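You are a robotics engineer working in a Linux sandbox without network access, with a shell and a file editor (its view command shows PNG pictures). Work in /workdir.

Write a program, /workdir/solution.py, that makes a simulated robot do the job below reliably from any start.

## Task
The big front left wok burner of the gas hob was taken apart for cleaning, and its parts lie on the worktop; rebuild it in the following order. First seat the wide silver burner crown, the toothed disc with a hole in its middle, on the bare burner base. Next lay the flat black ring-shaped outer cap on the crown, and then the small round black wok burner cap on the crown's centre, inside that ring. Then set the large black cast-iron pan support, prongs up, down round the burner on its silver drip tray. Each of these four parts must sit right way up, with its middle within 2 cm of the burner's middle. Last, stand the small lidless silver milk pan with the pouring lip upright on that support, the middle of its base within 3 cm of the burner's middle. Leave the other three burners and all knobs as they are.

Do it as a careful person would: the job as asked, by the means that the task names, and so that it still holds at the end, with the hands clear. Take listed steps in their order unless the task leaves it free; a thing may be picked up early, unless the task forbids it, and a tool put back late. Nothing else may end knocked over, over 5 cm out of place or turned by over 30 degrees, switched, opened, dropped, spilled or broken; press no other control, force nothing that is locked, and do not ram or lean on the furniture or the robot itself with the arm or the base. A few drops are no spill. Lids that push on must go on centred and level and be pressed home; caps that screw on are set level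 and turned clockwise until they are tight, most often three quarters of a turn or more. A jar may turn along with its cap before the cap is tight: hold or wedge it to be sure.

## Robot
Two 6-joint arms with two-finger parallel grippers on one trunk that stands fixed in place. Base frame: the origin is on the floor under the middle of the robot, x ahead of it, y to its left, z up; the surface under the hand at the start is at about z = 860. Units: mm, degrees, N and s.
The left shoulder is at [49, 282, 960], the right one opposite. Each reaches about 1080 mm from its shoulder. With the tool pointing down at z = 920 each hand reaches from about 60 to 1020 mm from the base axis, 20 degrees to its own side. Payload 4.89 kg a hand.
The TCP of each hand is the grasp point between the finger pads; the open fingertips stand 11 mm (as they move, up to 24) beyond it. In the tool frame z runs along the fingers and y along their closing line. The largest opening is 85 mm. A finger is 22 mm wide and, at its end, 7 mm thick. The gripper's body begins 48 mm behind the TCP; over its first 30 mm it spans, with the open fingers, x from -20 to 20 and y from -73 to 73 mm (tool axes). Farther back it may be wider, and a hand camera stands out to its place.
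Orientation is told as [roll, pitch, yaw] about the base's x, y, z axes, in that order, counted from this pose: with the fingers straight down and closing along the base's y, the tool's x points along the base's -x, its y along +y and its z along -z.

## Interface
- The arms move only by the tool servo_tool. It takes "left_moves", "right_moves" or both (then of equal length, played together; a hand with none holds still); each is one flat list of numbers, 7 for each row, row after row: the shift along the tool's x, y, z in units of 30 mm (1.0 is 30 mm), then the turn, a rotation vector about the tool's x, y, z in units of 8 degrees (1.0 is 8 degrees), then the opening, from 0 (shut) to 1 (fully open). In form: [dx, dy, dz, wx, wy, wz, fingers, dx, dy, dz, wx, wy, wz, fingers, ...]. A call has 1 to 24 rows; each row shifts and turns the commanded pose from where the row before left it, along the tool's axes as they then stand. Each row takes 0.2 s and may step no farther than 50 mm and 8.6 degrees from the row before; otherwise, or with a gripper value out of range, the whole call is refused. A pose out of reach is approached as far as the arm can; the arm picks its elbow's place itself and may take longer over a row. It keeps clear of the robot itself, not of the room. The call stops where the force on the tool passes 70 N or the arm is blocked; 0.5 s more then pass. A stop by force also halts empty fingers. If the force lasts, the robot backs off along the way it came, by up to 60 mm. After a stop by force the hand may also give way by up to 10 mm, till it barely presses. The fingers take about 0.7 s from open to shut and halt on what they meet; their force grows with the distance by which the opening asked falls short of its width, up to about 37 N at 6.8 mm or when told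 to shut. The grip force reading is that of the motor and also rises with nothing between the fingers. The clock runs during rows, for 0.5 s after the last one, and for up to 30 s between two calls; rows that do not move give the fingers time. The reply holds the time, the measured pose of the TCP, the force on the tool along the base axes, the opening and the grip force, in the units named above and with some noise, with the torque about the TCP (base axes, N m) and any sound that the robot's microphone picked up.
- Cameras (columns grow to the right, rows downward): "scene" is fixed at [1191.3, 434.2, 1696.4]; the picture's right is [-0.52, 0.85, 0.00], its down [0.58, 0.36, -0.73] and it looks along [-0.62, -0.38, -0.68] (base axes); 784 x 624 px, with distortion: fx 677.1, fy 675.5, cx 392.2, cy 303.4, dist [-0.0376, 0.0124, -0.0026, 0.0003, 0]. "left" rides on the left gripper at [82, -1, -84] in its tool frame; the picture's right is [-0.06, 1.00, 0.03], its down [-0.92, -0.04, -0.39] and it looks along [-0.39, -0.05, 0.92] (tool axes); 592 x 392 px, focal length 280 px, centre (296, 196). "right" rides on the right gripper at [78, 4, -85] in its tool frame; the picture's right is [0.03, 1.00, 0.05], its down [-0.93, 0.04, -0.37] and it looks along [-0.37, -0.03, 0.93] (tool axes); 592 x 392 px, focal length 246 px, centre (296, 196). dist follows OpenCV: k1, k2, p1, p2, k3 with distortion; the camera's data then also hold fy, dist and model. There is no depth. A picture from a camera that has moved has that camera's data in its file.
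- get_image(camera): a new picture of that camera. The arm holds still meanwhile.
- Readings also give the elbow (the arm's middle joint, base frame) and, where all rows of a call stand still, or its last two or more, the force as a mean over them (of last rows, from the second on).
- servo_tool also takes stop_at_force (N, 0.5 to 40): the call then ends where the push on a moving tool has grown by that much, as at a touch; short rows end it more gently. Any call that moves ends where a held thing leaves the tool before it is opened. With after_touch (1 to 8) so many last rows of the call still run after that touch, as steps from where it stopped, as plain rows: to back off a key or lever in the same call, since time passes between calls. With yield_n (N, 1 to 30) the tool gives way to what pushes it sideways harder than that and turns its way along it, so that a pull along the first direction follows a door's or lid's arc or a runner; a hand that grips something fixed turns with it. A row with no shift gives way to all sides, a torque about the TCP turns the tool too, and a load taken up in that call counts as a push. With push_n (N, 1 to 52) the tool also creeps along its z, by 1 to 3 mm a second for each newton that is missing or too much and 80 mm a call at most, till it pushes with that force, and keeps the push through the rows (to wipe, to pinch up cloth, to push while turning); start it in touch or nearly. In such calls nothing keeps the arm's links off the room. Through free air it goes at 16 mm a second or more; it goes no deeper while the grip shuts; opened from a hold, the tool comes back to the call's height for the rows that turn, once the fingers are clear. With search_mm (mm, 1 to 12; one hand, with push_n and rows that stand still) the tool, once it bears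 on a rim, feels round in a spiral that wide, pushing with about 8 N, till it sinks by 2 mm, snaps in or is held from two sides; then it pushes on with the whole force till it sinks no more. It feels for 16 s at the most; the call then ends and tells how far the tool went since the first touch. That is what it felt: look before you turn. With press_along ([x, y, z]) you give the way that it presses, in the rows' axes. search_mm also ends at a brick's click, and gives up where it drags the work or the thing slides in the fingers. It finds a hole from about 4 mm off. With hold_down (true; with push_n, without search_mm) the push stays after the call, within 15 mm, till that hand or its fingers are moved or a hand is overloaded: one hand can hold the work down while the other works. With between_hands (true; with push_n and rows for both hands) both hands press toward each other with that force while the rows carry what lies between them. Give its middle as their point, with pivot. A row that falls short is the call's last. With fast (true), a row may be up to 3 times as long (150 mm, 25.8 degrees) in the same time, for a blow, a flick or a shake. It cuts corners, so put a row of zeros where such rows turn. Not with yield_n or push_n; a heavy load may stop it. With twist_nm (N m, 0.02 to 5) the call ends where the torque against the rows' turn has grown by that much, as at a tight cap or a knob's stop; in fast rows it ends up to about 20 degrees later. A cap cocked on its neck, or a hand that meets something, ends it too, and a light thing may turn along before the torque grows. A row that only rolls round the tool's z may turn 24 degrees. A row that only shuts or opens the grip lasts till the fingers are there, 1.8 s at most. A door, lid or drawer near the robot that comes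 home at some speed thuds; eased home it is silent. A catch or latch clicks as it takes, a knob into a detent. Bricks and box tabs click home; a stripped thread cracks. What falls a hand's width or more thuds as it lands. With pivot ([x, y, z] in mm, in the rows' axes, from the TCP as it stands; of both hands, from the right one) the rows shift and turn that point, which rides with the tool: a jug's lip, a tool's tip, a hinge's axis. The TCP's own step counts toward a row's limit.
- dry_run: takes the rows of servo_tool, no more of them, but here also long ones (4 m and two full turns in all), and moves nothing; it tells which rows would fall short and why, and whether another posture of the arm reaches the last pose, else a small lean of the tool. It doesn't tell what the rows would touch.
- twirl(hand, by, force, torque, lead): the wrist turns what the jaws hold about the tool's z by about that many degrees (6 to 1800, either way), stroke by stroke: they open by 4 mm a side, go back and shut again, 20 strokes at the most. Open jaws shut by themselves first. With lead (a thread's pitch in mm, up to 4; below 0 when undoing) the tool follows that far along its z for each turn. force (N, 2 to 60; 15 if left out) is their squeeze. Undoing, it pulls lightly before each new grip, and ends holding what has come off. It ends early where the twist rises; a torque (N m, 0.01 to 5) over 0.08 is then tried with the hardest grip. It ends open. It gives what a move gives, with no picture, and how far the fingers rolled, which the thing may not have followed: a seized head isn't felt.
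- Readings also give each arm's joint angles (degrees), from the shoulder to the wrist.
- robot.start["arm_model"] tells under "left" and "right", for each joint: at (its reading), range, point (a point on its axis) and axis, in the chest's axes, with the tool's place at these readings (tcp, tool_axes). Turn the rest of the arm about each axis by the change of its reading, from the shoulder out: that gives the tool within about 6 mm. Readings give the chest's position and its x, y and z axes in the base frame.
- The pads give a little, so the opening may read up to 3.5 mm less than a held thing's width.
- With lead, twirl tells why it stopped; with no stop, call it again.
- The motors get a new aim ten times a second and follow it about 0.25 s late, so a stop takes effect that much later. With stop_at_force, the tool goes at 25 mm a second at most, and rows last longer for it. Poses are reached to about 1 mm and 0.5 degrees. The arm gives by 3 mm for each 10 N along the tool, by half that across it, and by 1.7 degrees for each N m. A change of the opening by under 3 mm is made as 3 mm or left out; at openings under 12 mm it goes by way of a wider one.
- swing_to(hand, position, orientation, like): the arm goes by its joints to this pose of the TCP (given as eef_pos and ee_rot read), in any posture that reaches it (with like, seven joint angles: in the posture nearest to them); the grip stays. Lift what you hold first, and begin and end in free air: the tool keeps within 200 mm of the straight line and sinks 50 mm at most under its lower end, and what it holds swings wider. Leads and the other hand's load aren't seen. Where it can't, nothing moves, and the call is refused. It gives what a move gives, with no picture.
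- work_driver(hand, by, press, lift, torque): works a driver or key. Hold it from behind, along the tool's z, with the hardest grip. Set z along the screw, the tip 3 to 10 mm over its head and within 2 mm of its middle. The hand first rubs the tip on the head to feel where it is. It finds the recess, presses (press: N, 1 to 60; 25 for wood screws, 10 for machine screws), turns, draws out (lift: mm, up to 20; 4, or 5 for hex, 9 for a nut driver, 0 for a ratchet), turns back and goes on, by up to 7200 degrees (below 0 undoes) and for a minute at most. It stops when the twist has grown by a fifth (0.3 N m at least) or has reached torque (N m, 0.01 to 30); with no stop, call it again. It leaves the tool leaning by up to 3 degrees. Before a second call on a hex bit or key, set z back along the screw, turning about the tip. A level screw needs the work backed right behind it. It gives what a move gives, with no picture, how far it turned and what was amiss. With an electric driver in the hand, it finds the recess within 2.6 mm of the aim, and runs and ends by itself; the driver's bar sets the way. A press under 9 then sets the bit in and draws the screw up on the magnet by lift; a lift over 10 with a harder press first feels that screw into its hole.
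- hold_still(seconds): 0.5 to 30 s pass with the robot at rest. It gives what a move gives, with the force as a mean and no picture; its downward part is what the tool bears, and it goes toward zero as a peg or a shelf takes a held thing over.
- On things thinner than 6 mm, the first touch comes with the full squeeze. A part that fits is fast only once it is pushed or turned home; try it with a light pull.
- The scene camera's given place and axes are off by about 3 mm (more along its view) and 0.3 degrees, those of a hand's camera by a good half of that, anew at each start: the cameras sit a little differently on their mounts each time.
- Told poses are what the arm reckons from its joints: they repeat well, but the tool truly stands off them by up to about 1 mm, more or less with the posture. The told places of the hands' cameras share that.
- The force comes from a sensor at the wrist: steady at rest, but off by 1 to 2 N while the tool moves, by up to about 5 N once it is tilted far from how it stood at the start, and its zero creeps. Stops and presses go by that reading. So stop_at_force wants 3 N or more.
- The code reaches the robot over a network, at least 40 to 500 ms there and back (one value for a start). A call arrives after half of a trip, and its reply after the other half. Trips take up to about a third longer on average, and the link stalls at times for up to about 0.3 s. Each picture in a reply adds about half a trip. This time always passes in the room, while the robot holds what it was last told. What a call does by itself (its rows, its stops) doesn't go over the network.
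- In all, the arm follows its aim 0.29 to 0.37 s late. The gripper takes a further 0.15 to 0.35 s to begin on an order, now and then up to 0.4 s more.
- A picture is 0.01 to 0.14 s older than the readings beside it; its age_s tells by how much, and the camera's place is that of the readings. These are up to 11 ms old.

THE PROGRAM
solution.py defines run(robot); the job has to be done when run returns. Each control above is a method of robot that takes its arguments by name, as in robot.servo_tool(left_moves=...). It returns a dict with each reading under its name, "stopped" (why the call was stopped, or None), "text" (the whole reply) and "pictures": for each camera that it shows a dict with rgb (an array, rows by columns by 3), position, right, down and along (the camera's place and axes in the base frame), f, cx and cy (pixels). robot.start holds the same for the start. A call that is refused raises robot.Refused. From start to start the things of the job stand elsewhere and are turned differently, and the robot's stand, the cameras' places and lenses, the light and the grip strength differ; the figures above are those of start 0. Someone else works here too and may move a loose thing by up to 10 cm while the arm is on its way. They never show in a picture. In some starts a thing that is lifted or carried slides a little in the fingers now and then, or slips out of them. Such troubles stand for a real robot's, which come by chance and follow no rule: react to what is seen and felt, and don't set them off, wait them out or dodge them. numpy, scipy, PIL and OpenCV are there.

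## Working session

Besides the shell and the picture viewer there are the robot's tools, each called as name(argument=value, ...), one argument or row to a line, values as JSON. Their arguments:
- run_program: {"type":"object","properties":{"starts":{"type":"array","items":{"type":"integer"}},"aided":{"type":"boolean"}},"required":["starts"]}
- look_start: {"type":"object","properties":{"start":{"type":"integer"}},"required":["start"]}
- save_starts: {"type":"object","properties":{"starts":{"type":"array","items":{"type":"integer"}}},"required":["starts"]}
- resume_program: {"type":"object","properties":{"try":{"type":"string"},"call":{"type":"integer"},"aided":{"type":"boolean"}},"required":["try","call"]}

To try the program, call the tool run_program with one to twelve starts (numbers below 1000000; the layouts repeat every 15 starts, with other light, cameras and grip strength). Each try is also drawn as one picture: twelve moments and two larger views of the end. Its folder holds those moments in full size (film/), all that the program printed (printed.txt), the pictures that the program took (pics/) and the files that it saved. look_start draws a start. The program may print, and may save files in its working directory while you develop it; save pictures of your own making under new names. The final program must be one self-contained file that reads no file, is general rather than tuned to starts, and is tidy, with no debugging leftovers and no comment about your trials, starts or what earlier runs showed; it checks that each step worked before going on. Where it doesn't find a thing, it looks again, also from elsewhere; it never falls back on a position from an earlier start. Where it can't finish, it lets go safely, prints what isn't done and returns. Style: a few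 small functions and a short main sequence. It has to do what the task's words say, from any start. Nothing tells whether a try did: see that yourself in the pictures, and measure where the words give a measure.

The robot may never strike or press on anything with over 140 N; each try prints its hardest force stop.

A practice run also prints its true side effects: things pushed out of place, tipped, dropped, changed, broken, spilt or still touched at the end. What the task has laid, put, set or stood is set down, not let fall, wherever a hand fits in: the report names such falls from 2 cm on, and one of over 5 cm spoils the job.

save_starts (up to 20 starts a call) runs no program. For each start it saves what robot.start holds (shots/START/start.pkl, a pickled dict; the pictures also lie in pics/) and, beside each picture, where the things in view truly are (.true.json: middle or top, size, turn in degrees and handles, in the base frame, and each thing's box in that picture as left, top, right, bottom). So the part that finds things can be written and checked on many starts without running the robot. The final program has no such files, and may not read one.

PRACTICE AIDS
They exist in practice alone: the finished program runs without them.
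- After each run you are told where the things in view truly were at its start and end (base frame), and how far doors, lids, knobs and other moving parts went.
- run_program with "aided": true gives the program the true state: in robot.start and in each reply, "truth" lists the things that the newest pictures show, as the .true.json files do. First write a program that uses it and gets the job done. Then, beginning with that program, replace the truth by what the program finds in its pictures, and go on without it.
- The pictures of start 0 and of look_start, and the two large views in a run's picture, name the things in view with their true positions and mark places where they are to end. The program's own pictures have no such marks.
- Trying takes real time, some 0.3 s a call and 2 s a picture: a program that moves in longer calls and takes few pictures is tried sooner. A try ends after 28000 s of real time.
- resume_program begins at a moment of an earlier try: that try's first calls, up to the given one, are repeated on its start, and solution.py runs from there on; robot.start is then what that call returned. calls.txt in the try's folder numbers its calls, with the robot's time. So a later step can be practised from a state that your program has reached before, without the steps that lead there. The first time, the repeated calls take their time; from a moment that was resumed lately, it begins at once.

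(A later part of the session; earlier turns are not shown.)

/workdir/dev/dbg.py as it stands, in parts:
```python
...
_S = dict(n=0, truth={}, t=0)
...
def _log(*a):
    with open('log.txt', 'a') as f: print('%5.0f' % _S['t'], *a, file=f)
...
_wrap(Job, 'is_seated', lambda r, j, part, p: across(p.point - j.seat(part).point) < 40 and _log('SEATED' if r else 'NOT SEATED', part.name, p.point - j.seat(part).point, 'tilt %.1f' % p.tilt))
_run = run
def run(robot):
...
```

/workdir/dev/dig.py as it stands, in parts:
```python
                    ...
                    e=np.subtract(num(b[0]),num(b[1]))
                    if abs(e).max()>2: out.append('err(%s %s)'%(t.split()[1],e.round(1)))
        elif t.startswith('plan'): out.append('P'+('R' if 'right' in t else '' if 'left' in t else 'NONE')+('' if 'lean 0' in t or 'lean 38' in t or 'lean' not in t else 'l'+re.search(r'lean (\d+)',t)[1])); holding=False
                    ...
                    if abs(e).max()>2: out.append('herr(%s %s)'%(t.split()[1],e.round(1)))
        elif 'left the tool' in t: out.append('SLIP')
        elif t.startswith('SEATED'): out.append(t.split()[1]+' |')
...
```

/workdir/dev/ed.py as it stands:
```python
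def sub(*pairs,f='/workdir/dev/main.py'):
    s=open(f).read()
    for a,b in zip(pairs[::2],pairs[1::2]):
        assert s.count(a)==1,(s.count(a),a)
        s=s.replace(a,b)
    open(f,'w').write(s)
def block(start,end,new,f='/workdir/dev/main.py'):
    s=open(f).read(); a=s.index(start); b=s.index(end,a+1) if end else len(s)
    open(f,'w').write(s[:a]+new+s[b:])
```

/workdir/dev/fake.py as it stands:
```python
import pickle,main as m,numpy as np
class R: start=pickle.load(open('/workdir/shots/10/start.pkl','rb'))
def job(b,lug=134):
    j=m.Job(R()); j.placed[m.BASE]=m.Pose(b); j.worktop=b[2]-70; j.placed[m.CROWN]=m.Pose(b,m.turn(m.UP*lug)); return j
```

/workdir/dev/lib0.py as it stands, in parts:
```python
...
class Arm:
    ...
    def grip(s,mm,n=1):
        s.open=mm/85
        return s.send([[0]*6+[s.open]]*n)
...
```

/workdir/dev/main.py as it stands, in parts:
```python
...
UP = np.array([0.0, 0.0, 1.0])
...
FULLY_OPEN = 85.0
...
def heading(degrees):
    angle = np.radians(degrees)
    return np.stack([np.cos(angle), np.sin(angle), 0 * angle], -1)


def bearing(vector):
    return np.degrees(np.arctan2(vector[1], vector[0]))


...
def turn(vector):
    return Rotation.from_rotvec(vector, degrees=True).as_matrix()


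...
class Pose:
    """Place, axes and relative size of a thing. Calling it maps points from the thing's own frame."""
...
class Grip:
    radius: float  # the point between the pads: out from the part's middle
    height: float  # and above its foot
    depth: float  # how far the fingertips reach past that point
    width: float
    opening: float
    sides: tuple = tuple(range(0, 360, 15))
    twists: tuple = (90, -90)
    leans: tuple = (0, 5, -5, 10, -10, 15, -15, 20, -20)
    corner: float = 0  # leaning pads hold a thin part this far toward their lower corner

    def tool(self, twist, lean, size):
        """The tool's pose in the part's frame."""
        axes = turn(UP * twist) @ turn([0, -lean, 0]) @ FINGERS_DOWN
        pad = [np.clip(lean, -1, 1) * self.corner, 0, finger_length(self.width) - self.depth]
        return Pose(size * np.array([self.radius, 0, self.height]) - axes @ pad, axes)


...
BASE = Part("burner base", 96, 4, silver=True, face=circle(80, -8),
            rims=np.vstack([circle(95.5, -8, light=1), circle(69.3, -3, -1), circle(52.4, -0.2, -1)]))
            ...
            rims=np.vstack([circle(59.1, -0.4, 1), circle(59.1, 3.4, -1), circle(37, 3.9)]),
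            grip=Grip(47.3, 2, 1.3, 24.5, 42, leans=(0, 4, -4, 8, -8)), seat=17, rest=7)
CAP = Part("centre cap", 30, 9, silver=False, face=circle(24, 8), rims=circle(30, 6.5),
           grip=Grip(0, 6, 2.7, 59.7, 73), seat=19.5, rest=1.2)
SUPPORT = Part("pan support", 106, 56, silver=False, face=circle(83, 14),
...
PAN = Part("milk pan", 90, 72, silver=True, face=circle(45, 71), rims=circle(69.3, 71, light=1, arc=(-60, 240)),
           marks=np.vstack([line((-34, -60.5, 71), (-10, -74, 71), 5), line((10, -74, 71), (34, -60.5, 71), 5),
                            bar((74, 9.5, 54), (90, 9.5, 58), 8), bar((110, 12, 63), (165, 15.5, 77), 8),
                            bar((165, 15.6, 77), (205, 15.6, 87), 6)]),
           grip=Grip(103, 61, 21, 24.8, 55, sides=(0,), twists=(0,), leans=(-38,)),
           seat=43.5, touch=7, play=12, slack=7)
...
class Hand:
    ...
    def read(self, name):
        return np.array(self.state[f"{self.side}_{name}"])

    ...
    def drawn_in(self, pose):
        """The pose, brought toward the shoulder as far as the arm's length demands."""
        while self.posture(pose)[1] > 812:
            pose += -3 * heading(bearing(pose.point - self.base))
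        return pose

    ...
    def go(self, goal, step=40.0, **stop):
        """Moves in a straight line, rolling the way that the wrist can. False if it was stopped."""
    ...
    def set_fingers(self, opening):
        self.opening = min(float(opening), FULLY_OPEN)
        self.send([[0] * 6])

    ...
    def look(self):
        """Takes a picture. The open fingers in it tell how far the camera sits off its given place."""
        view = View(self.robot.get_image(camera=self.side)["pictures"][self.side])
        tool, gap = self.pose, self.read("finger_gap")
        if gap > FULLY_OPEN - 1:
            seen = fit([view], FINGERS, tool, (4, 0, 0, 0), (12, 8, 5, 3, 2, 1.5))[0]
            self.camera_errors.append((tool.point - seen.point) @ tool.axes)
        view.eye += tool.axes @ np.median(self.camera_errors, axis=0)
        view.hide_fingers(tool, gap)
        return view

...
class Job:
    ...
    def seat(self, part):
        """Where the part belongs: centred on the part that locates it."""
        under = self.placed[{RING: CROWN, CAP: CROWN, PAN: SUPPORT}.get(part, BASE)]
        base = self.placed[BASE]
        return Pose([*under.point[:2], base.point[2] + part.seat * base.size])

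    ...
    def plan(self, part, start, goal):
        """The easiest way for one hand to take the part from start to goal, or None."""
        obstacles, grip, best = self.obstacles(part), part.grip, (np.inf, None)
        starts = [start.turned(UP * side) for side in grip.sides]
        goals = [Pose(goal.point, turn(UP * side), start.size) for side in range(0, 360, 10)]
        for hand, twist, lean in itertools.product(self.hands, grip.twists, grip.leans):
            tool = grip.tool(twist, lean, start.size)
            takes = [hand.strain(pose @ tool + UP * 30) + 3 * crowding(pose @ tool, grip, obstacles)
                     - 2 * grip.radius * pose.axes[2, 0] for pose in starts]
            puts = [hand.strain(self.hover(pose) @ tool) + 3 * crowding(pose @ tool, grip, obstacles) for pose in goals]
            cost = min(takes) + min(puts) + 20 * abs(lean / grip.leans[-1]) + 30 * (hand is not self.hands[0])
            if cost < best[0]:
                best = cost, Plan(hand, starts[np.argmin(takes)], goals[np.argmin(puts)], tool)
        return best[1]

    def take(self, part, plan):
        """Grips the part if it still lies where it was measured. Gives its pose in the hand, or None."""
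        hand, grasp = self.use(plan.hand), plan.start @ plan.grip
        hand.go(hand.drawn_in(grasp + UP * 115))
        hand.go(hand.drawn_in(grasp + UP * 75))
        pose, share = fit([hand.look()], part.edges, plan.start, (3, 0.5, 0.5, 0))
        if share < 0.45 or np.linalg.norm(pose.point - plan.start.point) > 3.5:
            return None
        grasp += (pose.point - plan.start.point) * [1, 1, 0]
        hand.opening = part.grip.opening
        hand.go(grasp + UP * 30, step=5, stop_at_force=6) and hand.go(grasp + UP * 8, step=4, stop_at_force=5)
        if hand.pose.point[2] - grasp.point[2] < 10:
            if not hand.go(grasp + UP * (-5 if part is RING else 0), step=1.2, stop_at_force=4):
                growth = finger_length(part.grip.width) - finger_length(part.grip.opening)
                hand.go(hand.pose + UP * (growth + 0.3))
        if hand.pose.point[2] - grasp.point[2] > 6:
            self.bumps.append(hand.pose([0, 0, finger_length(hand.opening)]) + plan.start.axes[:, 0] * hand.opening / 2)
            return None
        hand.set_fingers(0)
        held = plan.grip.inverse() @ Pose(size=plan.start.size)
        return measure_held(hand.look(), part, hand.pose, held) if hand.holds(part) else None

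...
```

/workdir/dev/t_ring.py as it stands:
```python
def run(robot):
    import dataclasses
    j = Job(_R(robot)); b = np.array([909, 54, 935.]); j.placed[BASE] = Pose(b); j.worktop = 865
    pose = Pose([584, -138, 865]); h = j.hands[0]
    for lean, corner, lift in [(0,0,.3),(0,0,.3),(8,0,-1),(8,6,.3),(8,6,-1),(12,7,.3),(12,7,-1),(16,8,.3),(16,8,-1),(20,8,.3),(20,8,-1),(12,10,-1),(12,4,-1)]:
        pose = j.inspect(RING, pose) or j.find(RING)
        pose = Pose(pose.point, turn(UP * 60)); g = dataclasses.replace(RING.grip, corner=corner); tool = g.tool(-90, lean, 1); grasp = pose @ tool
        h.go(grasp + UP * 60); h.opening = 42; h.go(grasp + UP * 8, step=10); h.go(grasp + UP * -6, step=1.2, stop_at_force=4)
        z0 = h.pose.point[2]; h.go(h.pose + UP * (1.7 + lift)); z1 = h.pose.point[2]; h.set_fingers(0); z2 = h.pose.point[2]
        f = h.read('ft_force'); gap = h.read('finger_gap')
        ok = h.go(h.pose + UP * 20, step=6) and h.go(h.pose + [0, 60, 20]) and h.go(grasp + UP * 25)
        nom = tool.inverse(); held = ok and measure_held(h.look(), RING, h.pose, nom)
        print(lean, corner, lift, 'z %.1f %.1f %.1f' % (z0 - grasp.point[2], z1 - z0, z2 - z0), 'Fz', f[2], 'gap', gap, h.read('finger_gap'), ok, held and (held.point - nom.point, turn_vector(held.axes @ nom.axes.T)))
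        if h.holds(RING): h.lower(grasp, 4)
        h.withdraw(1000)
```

resume_program(
  try="011_start40",
  call=55,
  aided=true,
)

```text
start 40: the program crashed; ended at 114 s after 4 calls; force stops 0; side effects: none; picture: runs/012_start40/film.png
truly, at the start (base frame, mm): wok burner crown middle [577.0, 17.0, 879.0], turned 112.0 degrees; wok burner base top [909.0, 54.0, 935.0], turned -95.0 degrees; ring-shaped outer burner cap middle [584.0, -138.0, 867.0], turned 96.0 degrees; wok burner head top [577.0, 17.0, 885.0], turned 112.0 degrees; wok burner cap middle [469.0, -322.0, 869.0], turned -156.0 degrees; large pan support middle [658.0, 369.0, 893.0], turned -10.0 degrees; wok burner drip tray top [909.0, 54.0, 923.0], turned -95.0 degrees; milk pan middle [597.0, -529.0, 914.0], turned -80.0 degrees; wok burner top [658.0, 369.0, 920.0], turned -9.0 degrees; small burner knob middle [787.0, -281.0, 944.0], turned to 0.0 degrees (shut 0.0, open 180.0); small burner knob top middle [787.0, -281.0, 931.0], slid to -0.0 (shut 0.0, open 3.0); back right burner knob middle [793.0, -221.0, 944.0], turned to 0.0 degrees (shut 0.0, open 180.0); back right burner knob top middle [793.0, -221.0, 931.0], slid to -0.0 (shut 0.0, open 3.0); back left burner knob middle [798.0, -160.0, 944.0], turned to 0.0 degrees (shut 0.0, open 180.0); back left burner knob top middle [798.0, -160.0, 931.0], slid to -0.0 (shut 0.0, open 3.0); wok burner knob middle [804.0, -100.0, 944.0], turned to 0.0 degrees (shut 0.0, open 180.0)
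truly, at the end (base frame, mm): wok burner crown middle [909.0, 54.0, 949.0], turned 129.0 degrees; wok burner base top [909.0, 54.0, 935.0], turned -95.0 degrees; ring-shaped outer burner cap middle [584.0, -138.0, 867.0], turned 96.0 degrees; wok burner head top [909.0, 54.0, 955.0], turned 129.0 degrees; wok burner cap middle [469.0, -322.0, 869.0], turned -156.0 degrees; large pan support middle [658.0, 369.0, 893.0], turned -10.0 degrees; wok burner drip tray top [909.0, 54.0, 923.0], turned -95.0 degrees; milk pan middle [597.0, -529.0, 914.0], turned -80.0 degrees; wok burner top [658.0, 369.0, 920.0], turned -9.0 degrees; back right burner knob middle [793.0, -221.0, 944.0], turned to 0.0 degrees (shut 0.0, open 180.0); back right burner knob top middle [793.0, -221.0, 931.0], slid to -0.0 (shut 0.0, open 3.0); back left burner knob middle [798.0, -160.0, 944.0], turned to 0.0 degrees (shut 0.0, open 180.0); back left burner knob top middle [798.0, -160.0, 931.0], slid to -0.0 (shut 0.0, open 3.0); small burner knob middle [787.0, -281.0, 944.0], turned to 0.0 degrees (shut 0.0, open 180.0); small burner knob top middle [787.0, -281.0, 931.0], slid to -0.0 (shut 0.0, open 3.0); wok burner knob middle [804.0, -100.0, 944.0], turned to 0.0 degrees (shut 0.0, open 180.0)
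truly, parts that move: small burner knob turns from 0 (shut) to 180 (open) degrees: 0 at the start, 0 to 0 on the way, 0 at the end; small burner knob top slides from 0 (shut) to 3 (open) mm: -0 at the start, -0 to -0 on the way, -0 at the end; back right burner knob turns from 0 (shut) to 180 (open) degrees: 0 at the start, 0 to 0 on the way, 0 at the end; back right burner knob top slides from 0 (shut) to 3 (open) mm: -0 at the start, -0 to -0 on the way, -0 at the end; back left burner knob turns from 0 (shut) to 180 (open) degrees: 0 at the start, 0 to 0 on the way, 0 at the end; back left burner knob top slides from 0 (shut) to 3 (open) mm: -0 at the start, -0 to -0 on the way, -0 at the end; wok burner knob turns from 0 (shut) to 180 (open) degrees: 0 at the start, 0 to 0 on the way, 0 at the end; wok burner knob top slides from 0 (shut) to 3 (open) mm: -0 at the start, -0 to -0 on the way, -0 at the end
 1. ,  27. ,   0. ,   1. ,   0. ,  -1. ,   0. ,   0. ,   0. ],
       [  2.1, -31.8,  27. ,   0. ,  -1. ,   0. ,  -0. ,   1. ,   0. ,   0. ],
       [  2.1, -33. ,  27. ,   0. ,  -1. ,   0. ,  -0. ,   1. ,   0. ,   0. ],
       [  2.1, -34.2,  27. ,   0. ,  -1. ,   0. ,  -0. ,   1. ,   0. ,   0. ],
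       [ -2.1, -31.8,  27. ,   0. ,  -1. ,   0. ,  -0. ,   1. ,   0. ,   0. ],
       [ -2.1, -33. ,  27. ,   0. ,  -1. ,   0. ,  -0. ,   1. ,   0. ,   0. ],
       [ -2.1, -34.2,  27. ,   0. ,  -1. ,   0. ,  -0. ,   1. ,   0. ,   0. ],
       [ -1. , -35. ,  27. ,   1. ,   0. ,   0. ,  -0. ,   1. ,   0. ,   0. ],
       [  0. , -35. ,  27. ,   1. ,   0. ,   0. ,  -0. ,   1. ,   0. ,   0. ],
       [  1. , -35. ,  27. ,   1. ,   0. ,   0. ,  -0. ,   1. ,   0. ,   0. ],
       [-31.8,  -2.1,  27. ,  -1. ,  -0. ,   0. ,   1. ,   0. ,   0. ,   0. ],
       [-33. ,  -2.1,  27. ,  -1. ,  -0. ,   0. ,   1. ,   0. ,   0. ,   0. ],
       [-34.2,  -2.1,  27. ,  -1. ,  -0. ,   0. ,   1. ,   0. ,   0. ,   0. ],
       [-31.8,   2.1,  27. ,  -1. ,  -0. ,   0. ,   1. ,   0. ,   0. ,   0. ],
       [-33. ,   2.1,  27. ,  -1. ,  -0. ,   0. ,   1. ,   0. ,   0. ,   0. ],
       [-34.2,   2.1,  27. ,  -1. ,  -0. ,   0. ,   1. ,   0. ,   0. ,   0. ],
       [-35. ,   1. ,  27. ,   0. ,  -1. ,   0. ,   1. ,   0. ,   0. ,   0. ],
       [-35. ,  -0. ,  27. ,   0. ,  -1. ,   0. ,   1. ,   0. ,   0. ,   0. ],
       [-35. ,  -1. ,  27. ,   0. ,  -1. ,   0. ,   1. ,   0. ,   0. ,   0. ],
       [ -2.1,  31.8,  27. ,  -0. ,   1. ,   0. ,   0. ,  -1. ,   0. ,   0. ],
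       [ -2.1,  33. ,  27. ,  -0. ,   1. ,   0. ,   0. ,  -1. ,   0. ,   0. ],
       [ -2.1,  34.2,  27. ,  -0. ,   1. ,   0. ,   0. ,  -1. ,   0. ,   0. ],
       [  2.1,  31.8,  27. ,  -0. ,   1. ,   0. ,   0. ,  -1. ,   0. ,   0. ],
       [  2.1,  33. ,  27. ,  -0. ,   1. ,   0. ,   0. ,  -1. ,   0. ,   0. ],
       [  2.1,  34.2,  27. ,  -0. ,   1. ,   0. ,   0. ,  -1. ,   0. ,   0. ],
       [  1. ,  35. ,  27. ,  -1. ,  -0. ,   0. ,   0. ,  -1. ,   0. ,   0. ],
       [ -0. ,  35. ,  27. ,  -1. ,  -0. ,   0. ,   0. ,  -1. ,   0. ,   0. ],
       [ -1. ,  35. ,  27. ,  -1. ,  -0. ,   0. ,   0. ,  -1. ,   0. ,   0. ]]), grip=Grip(radius=36.5, height=15, depth=8, width=37.5, opening=58, sides=(0, 15, 30, 45, 60, 75, 90, 105, 120, 135, 150, 165, 180, 195, 210, 225, 240, 255, 270, 285, 300, 315, 330, 345), twists=(-90,), leans=(0, 5, -5, 10, -10, 15, -15, 20, -20), corner=0), seat=0, rest=0, touch=5, play=3, slack=2.5)
```

```bash
cd /workdir/dev && sed -i 's/j.placed\[BASE\] = Pose(b);/j.placed[BASE] = j.placed[CROWN] = Pose(b);/' t_ring.py && sed -i 's/^_run = run/Part.__repr__ = lambda s: s.name\n_run = run/' dbg.py && cat main.py dbg.py t_ring.py > ../solution.py
```

```text
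(no output)
```

resume_program(
  try="011_start40",
  call=55,
  aided=true,
)

```text
start 40: the program crashed; ended at 141 s after 14 calls; force stops 0; side effects: none; picture: runs/013_start40/film.png
truly, at the start (base frame, mm): wok burner crown middle [577.0, 17.0, 879.0], turned 112.0 degrees; wok burner base top [909.0, 54.0, 935.0], turned -95.0 degrees; ring-shaped outer burner cap middle [584.0, -138.0, 867.0], turned 96.0 degrees; wok burner head top [577.0, 17.0, 885.0], turned 112.0 degrees; wok burner cap middle [469.0, -322.0, 869.0], turned -156.0 degrees; large pan support middle [658.0, 369.0, 893.0], turned -10.0 degrees; wok burner drip tray top [909.0, 54.0, 923.0], turned -95.0 degrees; milk pan middle [597.0, -529.0, 914.0], turned -80.0 degrees; wok burner top [658.0, 369.0, 920.0], turned -9.0 degrees; small burner knob middle [787.0, -281.0, 944.0], turned to 0.0 degrees (shut 0.0, open 180.0); small burner knob top middle [787.0, -281.0, 931.0], slid to -0.0 (shut 0.0, open 3.0); back right burner knob middle [793.0, -221.0, 944.0], turned to 0.0 degrees (shut 0.0, open 180.0); back right burner knob top middle [793.0, -221.0, 931.0], slid to -0.0 (shut 0.0, open 3.0); back left burner knob middle [798.0, -160.0, 944.0], turned to 0.0 degrees (shut 0.0, open 180.0); back left burner knob top middle [798.0, -160.0, 931.0], slid to -0.0 (shut 0.0, open 3.0); wok burner knob middle [804.0, -100.0, 944.0], turned to 0.0 degrees (shut 0.0, open 180.0)
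truly, at the end (base frame, mm): wok burner crown middle [909.0, 54.0, 949.0], turned 129.0 degrees; wok burner base top [909.0, 54.0, 935.0], turned -95.0 degrees; ring-shaped outer burner cap middle [584.0, -138.0, 867.0], turned 96.0 degrees; wok burner head top [909.0, 54.0, 955.0], turned 129.0 degrees; wok burner cap middle [469.0, -322.0, 869.0], turned -156.0 degrees; large pan support middle [658.0, 369.0, 893.0], turned -10.0 degrees; wok burner drip tray top [909.0, 54.0, 923.0], turned -95.0 degrees; milk pan middle [597.0, -529.0, 914.0], turned -80.0 degrees; wok burner top [658.0, 369.0, 920.0], turned -9.0 degrees; wok burner knob top middle [804.0, -100.0, 931.0], slid to -0.0 (shut 0.0, open 3.0); wok burner knob middle [804.0, -100.0, 944.0], turned to 0.0 degrees (shut 0.0, open 180.0); back left burner knob top middle [798.0, -160.0, 931.0], slid to -0.0 (shut 0.0, open 3.0); back left burner knob middle [798.0, -160.0, 944.0], turned to 0.0 degrees (shut 0.0, open 180.0); back right burner knob middle [793.0, -221.0, 944.0], turned to 0.0 degrees (shut 0.0, open 180.0); back right burner knob top middle [793.0, -221.0, 931.0], slid to -0.0 (shut 0.0, open 3.0); small burner knob middle [787.0, -281.0, 944.0], turned to 0.0 degrees (shut 0.0, open 180.0)
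truly, parts that move: small burner knob turns from 0 (shut) to 180 (open) degrees: 0 at the start, 0 to 0 on the way, 0 at the end; small burner knob top slides from 0 (shut) to 3 (open) mm: -0 at the start, -0 to -0 on the way, -0 at the end; back right burner knob turns from 0 (shut) to 180 (open) degrees: 0 at the start, 0 to 0 on the way, 0 at the end; back right burner knob top slides from 0 (shut) to 3 (open) mm: -0 at the start, -0 to -0 on the way, -0 at the end; back left burner knob turns from 0 (shut) to 180 (open) degrees: 0 at the start, 0 to 0 on the way, 0 at the end; back left burner knob top slides from 0 (shut) to 3 (open) mm: -0 at the start, -0 to -0 on the way, -0 at the end; wok burner knob turns from 0 (shut) to 180 (open) degrees: 0 at the start, 0 to 0 on the way, 0 at the end; wok burner knob top slides from 0 (shut) to 3 (open) mm: -0 at the start, -0 to -0 on the way, -0 at the end
  return _methods._mean(a, axis=axis, dtype=dtype,
  ret = ret.dtype.type(ret / rcount)
Traceback (most recent call last):
  File "solution.py", line 732, in run
    nom = tool.inverse(); held = ok and measure_held(h.look(), RING, h.pose, nom)
                                                     ~~~~~~^^
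  File "solution.py", line 689, in g
    r = f(*a, **k); after(r, *a, **k); return r
  File "solution.py", line 421, in look
    view.eye += tool.axes @ np.median(self.camera_errors, axis=0)
                ~~~~~~~~~~^~~~~~~~~~~~~~~~~~~~~~~~~~~~~~~~~~~~~~~
ValueError: matmul: Input operand 1 does not have enough dimensions (has 0, gufunc core with signature (n?,k),(k,m?)->(n?,m?) requires 1)
```

```bash
cd /workdir/dev && python - <<'E'
from ed import *
sub("np.median(self.camera_errors, axis=0)","np.median(self.camera_errors or [np.zeros(3)], axis=0)",
"if gap > FULLY_OPEN - 1:","if gap > FULLY_OPEN - 1.5:",
"""        hand.go(hand.drawn_in(grasp + UP * 115))""","""        hand.opening = FULLY_OPEN
        hand.go(hand.drawn_in(grasp + UP * 115))""")
E
cat main.py dbg.py t_ring.py > ../solution.py
```

```text
(no output)
```

resume_program(
  try="011_start40",
  call=55,
  aided=true,
)

```text
start 40: the program crashed; ended at 326 s after 104 calls; force stops 0; side effects: none; picture: runs/014_start40/film.png
truly, at the start (base frame, mm): wok burner crown middle [577.0, 17.0, 879.0], turned 112.0 degrees; wok burner base top [909.0, 54.0, 935.0], turned -95.0 degrees; ring-shaped outer burner cap middle [584.0, -138.0, 867.0], turned 96.0 degrees; wok burner head top [577.0, 17.0, 885.0], turned 112.0 degrees; wok burner cap middle [469.0, -322.0, 869.0], turned -156.0 degrees; large pan support middle [658.0, 369.0, 893.0], turned -10.0 degrees; wok burner drip tray top [909.0, 54.0, 923.0], turned -95.0 degrees; milk pan middle [597.0, -529.0, 914.0], turned -80.0 degrees; wok burner top [658.0, 369.0, 920.0], turned -9.0 degrees; small burner knob middle [787.0, -281.0, 944.0], turned to 0.0 degrees (shut 0.0, open 180.0); small burner knob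 top middle [787.0, -281.0, 931.0], slid to -0.0 (shut 0.0, open 3.0); back right burner knob middle [793.0, -221.0, 944.0], turned to 0.0 degrees (shut 0.0, open 180.0); back right burner knob top middle [793.0, -221.0, 931.0], slid to -0.0 (shut 0.0, open 3.0); back left burner knob middle [798.0, -160.0, 944.0], turned to 0.0 degrees (shut 0.0, open 180.0); back left burner knob top middle [798.0, -160.0, 931.0], slid to -0.0 (shut 0.0, open 3.0); wok burner knob middle [804.0, -100.0, 944.0], turned to 0.0 degrees (shut 0.0, open 180.0)
truly, at the end (base frame, mm): wok burner crown middle [909.0, 54.0, 949.0], turned 129.0 degrees; wok burner base top [909.0, 54.0, 935.0], turned -95.0 degrees; ring-shaped outer burner cap middle [580.0, -68.0, 867.0], turned 91.0 degrees; wok burner head top [909.0, 54.0, 955.0], turned 129.0 degrees; wok burner cap middle [469.0, -322.0, 869.0], turned -156.0 degrees; large pan support middle [658.0, 369.0, 893.0], turned -10.0 degrees; wok burner drip tray top [909.0, 54.0, 923.0], turned -95.0 degrees; milk pan middle [597.0, -529.0, 914.0], turned -80.0 degrees; wok burner top [658.0, 369.0, 920.0], turned -9.0 degrees
truly, parts that move: small burner knob turns from 0 (shut) to 180 (open) degrees: 0 at the start, 0 to 0 on the way, 0 at the end; small burner knob top slides from 0 (shut) to 3 (open) mm: -0 at the start, -0 to -0 on the way, -0 at the end; back right burner knob turns from 0 (shut) to 180 (open) degrees: 0 at the start, 0 to 0 on the way, 0 at the end; back right burner knob top slides from 0 (shut) to 3 (open) mm: -0 at the start, -0 to -0 on the way, -0 at the end; back left burner knob turns from 0 (shut) to 180 (open) degrees: 0 at the start, 0 to 0 on the way, 0 at the end; back left burner knob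 top slides from 0 (shut) to 3 (open) mm: -0 at the start, -0 to -0 on the way, -0 at the end; wok burner knob turns from 0 (shut) to 180 (open) degrees: 0 at the start, 0 to 0 on the way, 0 at the end; wok burner knob top slides from 0 (shut) to 3 (open) mm: -0 at the start, -0 to -0 on the way, -0 at the end
odule_as_main
  File "<frozen runpy>", line 88, in _run_code
  File "solution.py", line 727, in run
    pose = j.inspect(RING, pose) or j.find(RING)
                                    ~~~~~~^^^^^^
  File "solution.py", line 515, in find
    for guess in self.candidates(part)[:2 + attempt]:
                 ~~~~~~~~~~~~~~~^^^^^^
  File "solution.py", line 495, in candidates
    for pose in sightings(self.views, part, self.worktop + np.array((42, 98) if part is BASE else (0, 84))):
                ~~~~~~~~~^^^^^^^^^^^^^^^^^^^^^^^^^^^^^^^^^^^^^^^^^^^^^^^^^^^^^^^^^^^^^^^^^^^^^^^^^^^^^^^^^^
  File "solution.py", line 690, in g
    r = f(*a, **k); after(r, *a, **k); return r
                    ~~~~~^^^^^^^^^^^^
  File "solution.py", line 711, in <lambda>
    _wrap(None, 'sightings', lambda r, v, part, h: (_log(' sighted v%d' % v[0].n, part.name, *[p.point.round() for p in r[:5]]), _rec('sight', views=[x.n for x in v], part=part.name, heights=list(h))))
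                                                                                                                                 ~~~~^^^^^^^^^^^^^^^^^^^^^^^^^^^^^^^^^^^^^^^^^^^^^^^^^^^^^^^^^^^^^^^^^^
  File "solution.py", line 704, in _rec
    with open('cases.jsonl', 'a') as f: print(_json.dumps(dict(kind=kind, **{a: ([b.point.tolist(), b.axes.tolist(), b.size] if isinstance(b, Pose) else b) for a, b in k.items()})), file=f)
                                              ~~~~~~~~~~~^^^^^^^^^^^^^^^^^^^^^^^^^^^^^^^^^^^^^^^^^^^^^^^^^^^^^^^^^^^^^^^^^^^^^^^^^^^^^^^^^^^^^^^^^^^^^^^^^^^^^^^^^^^^^^^^^^^^^^^^^^^
    return _default_encoder.encode(obj)
           ~~~~~~~~~~~~~~~~~~~~~~~^^^^^
    chunks = self.iterencode(o, _one_shot=True)
    return _iterencode(o, 0)
    raise TypeError(f'Object of type {o.__class__.__name__} '
                    f'is not JSON serializable')
TypeError: Object of type int64 is not JSON serializable
```

```bash
cd /workdir/dev && grep -v "^ \|^Trace\|^Type" ../runs/014_start40/printed.txt | cut -c1-160; grep " stop " ../runs/014_start40/log.txt | grep -v "as much" | cut -c1-150; sed -i 's/j.worktop = 865/j.worktop = 865.0/' t_ring.py
```

```text
0 0 0.3 z 46.0 0.5 0.7 Fz 7.2 gap 0.0 0.0 True None
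0 0 0.3 z 45.2 1.3 1.3 Fz 5.5 gap 0.0 0.0 True None
8 0 -1 z 3.3 0.2 2.1 Fz 2.0 gap 0.0 0.0 True None
8 6 0.3 z -1.1 2.1 3.1 Fz 1.3 gap 23.8 0.0 False False
8 6 -1 z 38.3 0.3 0.5 Fz 3.6 gap 0.0 0.0 True None
  244      stop row 4 (left hand): the held thing left the tool; the commanded p [611.9 -90.3 907.7] F [-0.4 -0.3 -1.7] gap 0.0
```

```bash
cd /workdir/dev && sed -i 's/h.go(grasp + UP \* 60);/j.use(h); h.opening = 85; h.go(grasp + UP * 90); h.go(grasp + UP * 70); pose = fit([h.look()], RING.edges, pose, (3, .5, 0, 0))[0]; pose = Pose([*pose.point[:2], 865], turn(UP * 60)); grasp = pose @ tool;/; s/pose = j.inspect(RING, pose) or j.find(RING)/j.hand_near = lambda p: j.use(h); pose = j.inspect(RING, pose) or j.inspect(RING, pose + [0, 45, 0]) or j.survey(0) or j.find(RING)/' t_ring.py && cat main.py dbg.py t_ring.py > ../solution.py
```

```text
(no output)
```

resume_program(
  try="011_start40",
  call=55,
  aided=true,
)

```text
start 40: the program ran to its end; ended at 588 s after 289 calls; force stops 0; side effects: none; picture: runs/015_start40/film.png
truly, at the start (base frame, mm): wok burner crown middle [577.0, 17.0, 879.0], turned 112.0 degrees; wok burner base top [909.0, 54.0, 935.0], turned -95.0 degrees; ring-shaped outer burner cap middle [584.0, -138.0, 867.0], turned 96.0 degrees; wok burner head top [577.0, 17.0, 885.0], turned 112.0 degrees; wok burner cap middle [469.0, -322.0, 869.0], turned -156.0 degrees; large pan support middle [658.0, 369.0, 893.0], turned -10.0 degrees; wok burner drip tray top [909.0, 54.0, 923.0], turned -95.0 degrees; milk pan middle [597.0, -529.0, 914.0], turned -80.0 degrees; wok burner top [658.0, 369.0, 920.0], turned -9.0 degrees; small burner knob middle [787.0, -281.0, 944.0], turned to 0.0 degrees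 (shut 0.0, open 180.0); small burner knob top middle [787.0, -281.0, 931.0], slid to -0.0 (shut 0.0, open 3.0); back right burner knob middle [793.0, -221.0, 944.0], turned to 0.0 degrees (shut 0.0, open 180.0); back right burner knob top middle [793.0, -221.0, 931.0], slid to -0.0 (shut 0.0, open 3.0); back left burner knob middle [798.0, -160.0, 944.0], turned to 0.0 degrees (shut 0.0, open 180.0); back left burner knob top middle [798.0, -160.0, 931.0], slid to -0.0 (shut 0.0, open 3.0); wok burner knob middle [804.0, -100.0, 944.0], turned to 0.0 degrees (shut 0.0, open 180.0)
truly, at the end (base frame, mm): wok burner crown middle [909.0, 54.0, 949.0], turned 129.0 degrees; wok burner base top [909.0, 54.0, 935.0], turned -95.0 degrees; ring-shaped outer burner cap middle [605.0, -39.0, 867.0], turned 106.0 degrees; wok burner head top [909.0, 54.0, 955.0], turned 129.0 degrees; wok burner cap middle [469.0, -322.0, 869.0], turned -156.0 degrees; large pan support middle [658.0, 369.0, 893.0], turned -10.0 degrees; wok burner drip tray top [909.0, 54.0, 923.0], turned -95.0 degrees; milk pan middle [597.0, -529.0, 914.0], turned -80.0 degrees; wok burner top [658.0, 369.0, 920.0], turned -9.0 degrees; wok burner knob middle [804.0, -100.0, 944.0], turned to 0.0 degrees (shut 0.0, open 180.0); wok burner knob top middle [804.0, -100.0, 931.0], slid to -0.0 (shut 0.0, open 3.0); battery drawer middle [824.0, 74.0, 881.0], slid to 0.0 (shut 0.0, open 82.0); back left burner knob middle [798.0, -160.0, 944.0], turned to 0.0 degrees (shut 0.0, open 180.0); back left burner knob top middle [798.0, -160.0, 931.0], slid to -0.0 (shut 0.0, open 3.0); back right burner knob middle [793.0, -221.0, 944.0], turned to 0.0 degrees (shut 0.0, open 180.0); back right burner knob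 top middle [793.0, -221.0, 931.0], slid to -0.0 (shut 0.0, open 3.0)
truly, parts that move: small burner knob turns from 0 (shut) to 180 (open) degrees: 0 at the start, 0 to 0 on the way, 0 at the end; small burner knob top slides from 0 (shut) to 3 (open) mm: -0 at the start, -0 to -0 on the way, -0 at the end; back right burner knob turns from 0 (shut) to 180 (open) degrees: 0 at the start, 0 to 0 on the way, 0 at the end; back right burner knob top slides from 0 (shut) to 3 (open) mm: -0 at the start, -0 to -0 on the way, -0 at the end; back left burner knob turns from 0 (shut) to 180 (open) degrees: 0 at the start, 0 to 0 on the way, 0 at the end; back left burner knob top slides from 0 (shut) to 3 (open) mm: -0 at the start, -0 to -0 on the way, -0 at the end; wok burner knob turns from 0 (shut) to 180 (open) degrees: 0 at the start, 0 to 0 on the way, 0 at the end; wok burner knob top slides from 0 (shut) to 3 (open) mm: -0 at the start, -0 to -0 on the way, -0 at the end
0 0 0.3 z -2.2 2.2 2.5 Fz 0.0 gap 25.1 25.1 True (array([ 0.9,  0.6, -0.3]), array([0.2, 0.2, 0. ]))
0 0 0.3 z -2.3 2.1 2.1 Fz -0.7 gap 25.1 25.1 True (array([ 0.8,  1.1, -0.5]), array([0.3, 0.2, 0. ]))
8 0 -1 z 3.5 0.0 1.6 Fz 2.2 gap 0.0 0.0 True None
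8 6 0.3 z -1.4 2.1 2.5 Fz 0.5 gap 23.1 23.1 True (array([-3.4,  0.9,  1.4]), array([ 0. ,  0.3, -0. ]))
8 6 -1 z -1.5 1.0 2.3 Fz 4.1 gap 22.4 22.1 True (array([-4.3,  1.1,  1. ]), array([-0.3,  1.2,  0. ]))
12 7 0.3 z -1.2 2.0 2.4 Fz -0.1 gap 22.1 0.0 False False
12 7 -1 z -1.2 0.1 2.6 Fz 4.0 gap 22.1 22.1 True (array([-0.3,  0.4,  1.1]), array([ 0.4, -0.1, -0.1]))
16 8 0.3 z -1.0 1.9 1.8 Fz 0.3 gap 22.1 22.1 True (array([0.1, 0.6, 1.3]), array([ 0.3, -0.1, -0.1]))
16 8 -1 z -1.4 1.0 1.9 Fz 1.6 gap 22.1 22.1 True (array([0.7, 0.7, 0.4]), array([ 0. ,  0.4, -0. ]))
20 8 0.3 z -1.1 2.1 2.1 Fz -0.8 gap 22.1 22.1 True (array([0.3, 0.1, 1.3]), array([ 0.1,  0.1, -0. ]))
20 8 -1 z -0.9 0.9 1.9 Fz 3.3 gap 22.1 22.1 True (array([0.1, 0.2, 0.6]), array([ 0.4,  0. , -0.1]))
12 10 -1 z -2.1 1.3 3.3 Fz 2.7 gap 22.1 22.1 True (array([-1.2,  0.8,  0.5]), array([ 0.4,  0.1, -0.1]))
12 4 -1 z -0.6 0.0 1.9 Fz 1.4 gap 22.1 22.1 True (array([0.2, 0.7, 0.8]), array([ 0.2,  0.2, -0.1]))
```

```bash
cd /workdir/dev && python - <<'E'
from ed import *
sub("pad = [np.clip(lean, -1, 1) * self.corner, 0,","pad = [lean * self.corner, 0,",
"# leaning pads hold a thin part this far toward their lower corner","# leaning pads hold a thin part toward their lower corner, by this much a degree",
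"Grip(47.3, 2, 1.3, 24.5, 42, leans=(0, 4, -4, 8, -8))","Grip(47.3, 2, 1.3, 24.5, 42, corner=0.35)",
"Grip(0, 6, 2.7, 59.7, 73)","Grip(0, 6, 2.7, 59.7, 73, corner=0.15)",
"(growth + 0.3)","(growth - 0.7)",
"20 * abs(lean / grip.leans[-1])","1.5 * abs(lean)")
E
python - <<'E'
from fake import *
S={m.CROWN:[(685,17),(420,360),(660,-80)],m.RING:[(685,-158),(660,-260),(420,60)],m.CAP:[(685,-354),(500,-450),(350,-300)],m.SUPPORT:[(660,310),(450,630),(350,400)],m.PAN:[(660,-200),(420,-500),(350,-350)]}
for b in ([909,54,935],[950,30,930],[950,300,930],[835,300,930]):
    j=job(b); out=[]
    for P,L in S.items():
        if P is m.PAN: j.placed[m.SUPPORT]=m.Pose(b)
        for xy in L:
            p=j.plan(P,m.Pose([*xy,j.worktop],m.turn(m.UP*-80)),j.seat(P))
            out.append(p and '%s%.0f/%.0f'%(p.hand.side[0],180-p.grip.tilt,m.bearing(p.goal.axes[:,0])))
        out.append('|')
    print(b,*out)
E
```

```text
[909, 54, 935] l10/100 l10/100 l10/100 | l10/100 l10/100 l10/100 | None l20/90 l15/-90 | l0/180 l0/180 l0/180 | r38/-100 r38/-100 r38/-100 |
[950, 30, 930] l20/100 l20/100 l20/100 | l20/100 l20/100 l20/100 | None None None | l20/100 l20/100 l20/100 | r38/-110 r38/-110 r38/-110 |
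[950, 300, 930] l0/170 l0/170 l0/170 | l0/180 l0/180 l0/180 | None l20/90 l10/-90 | l0/180 l0/180 l0/180 | None None None |
[835, 300, 930] l0/90 l0/90 l0/90 | l0/-90 l0/90 l0/-90 | None l20/90 l0/90 | l0/90 l0/-90 l0/-90 | r38/-110 r38/-110 r38/-110 |
```

```bash
cd /workdir/dev && python - <<'E'
from ed import *
sub("leans: tuple = (0, 5, -5, 10, -10, 15, -15, 20, -20)","leans: tuple = tuple(range(-30, 31, 5))")
E
cat > t_drop.py <<'E'

# harness: lets each part go once near the burner, and forces a relay for cap and pan
_done = set(); _carry = Job.carry; _plan = Job.plan; _take = Job.take
def take(j, part, plan):
    _S['part'] = part; return _take(j, part, plan)
def carry(j, plan):
    ok = _carry(j, plan); part = _S['part']; h = plan.hand
    if ok and part not in _done and plan.goal.point[2] > j.worktop + 40:
        _done.add(part)
        rng = _S.setdefault('rng', np.random.default_rng(int(j.placed[BASE].point[1] * 1000)))
        if rng.random() < 0.6:
            d = heading(rng.uniform(165, 215)) * rng.choice([8, 20, 40, 70, 100]) + UP * 6
            h.go(h.pose + d); h.set_fingers(h.read('finger_gap') + 14); _log('DROP', part.name, d)
            return False
    return ok
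def plan(j, part, s, g):
    if part in (CAP, PAN) and (part, 0) not in _done and int(j.placed[BASE].point[1] * 1000) % 2:
        _done.add((part, 0)); _log('DROP relay'); return None
    return _plan(j, part, s, g)
Job.take, Job.carry, Job.plan = take, carry, plan
E
sed -i "s/        elif 'left the tool' in t/        elif t.startswith('DROP'): out.append('DROP(%s)'%(t[t.index('['):].replace('  ',' ') if '[' in t else 'relay'))\n        elif 'passed its limit' in t: out.append('FORCE')\n        elif 'left the tool' in t/; s/if abs(e).max()>2:/if abs(e).max()>(5 if 'milk' in t or 'PR' in out[-2:] else 2.5):/" dig.py
cat main.py dbg.py t_drop.py > ../solution.py
```

```text
(no output)
```

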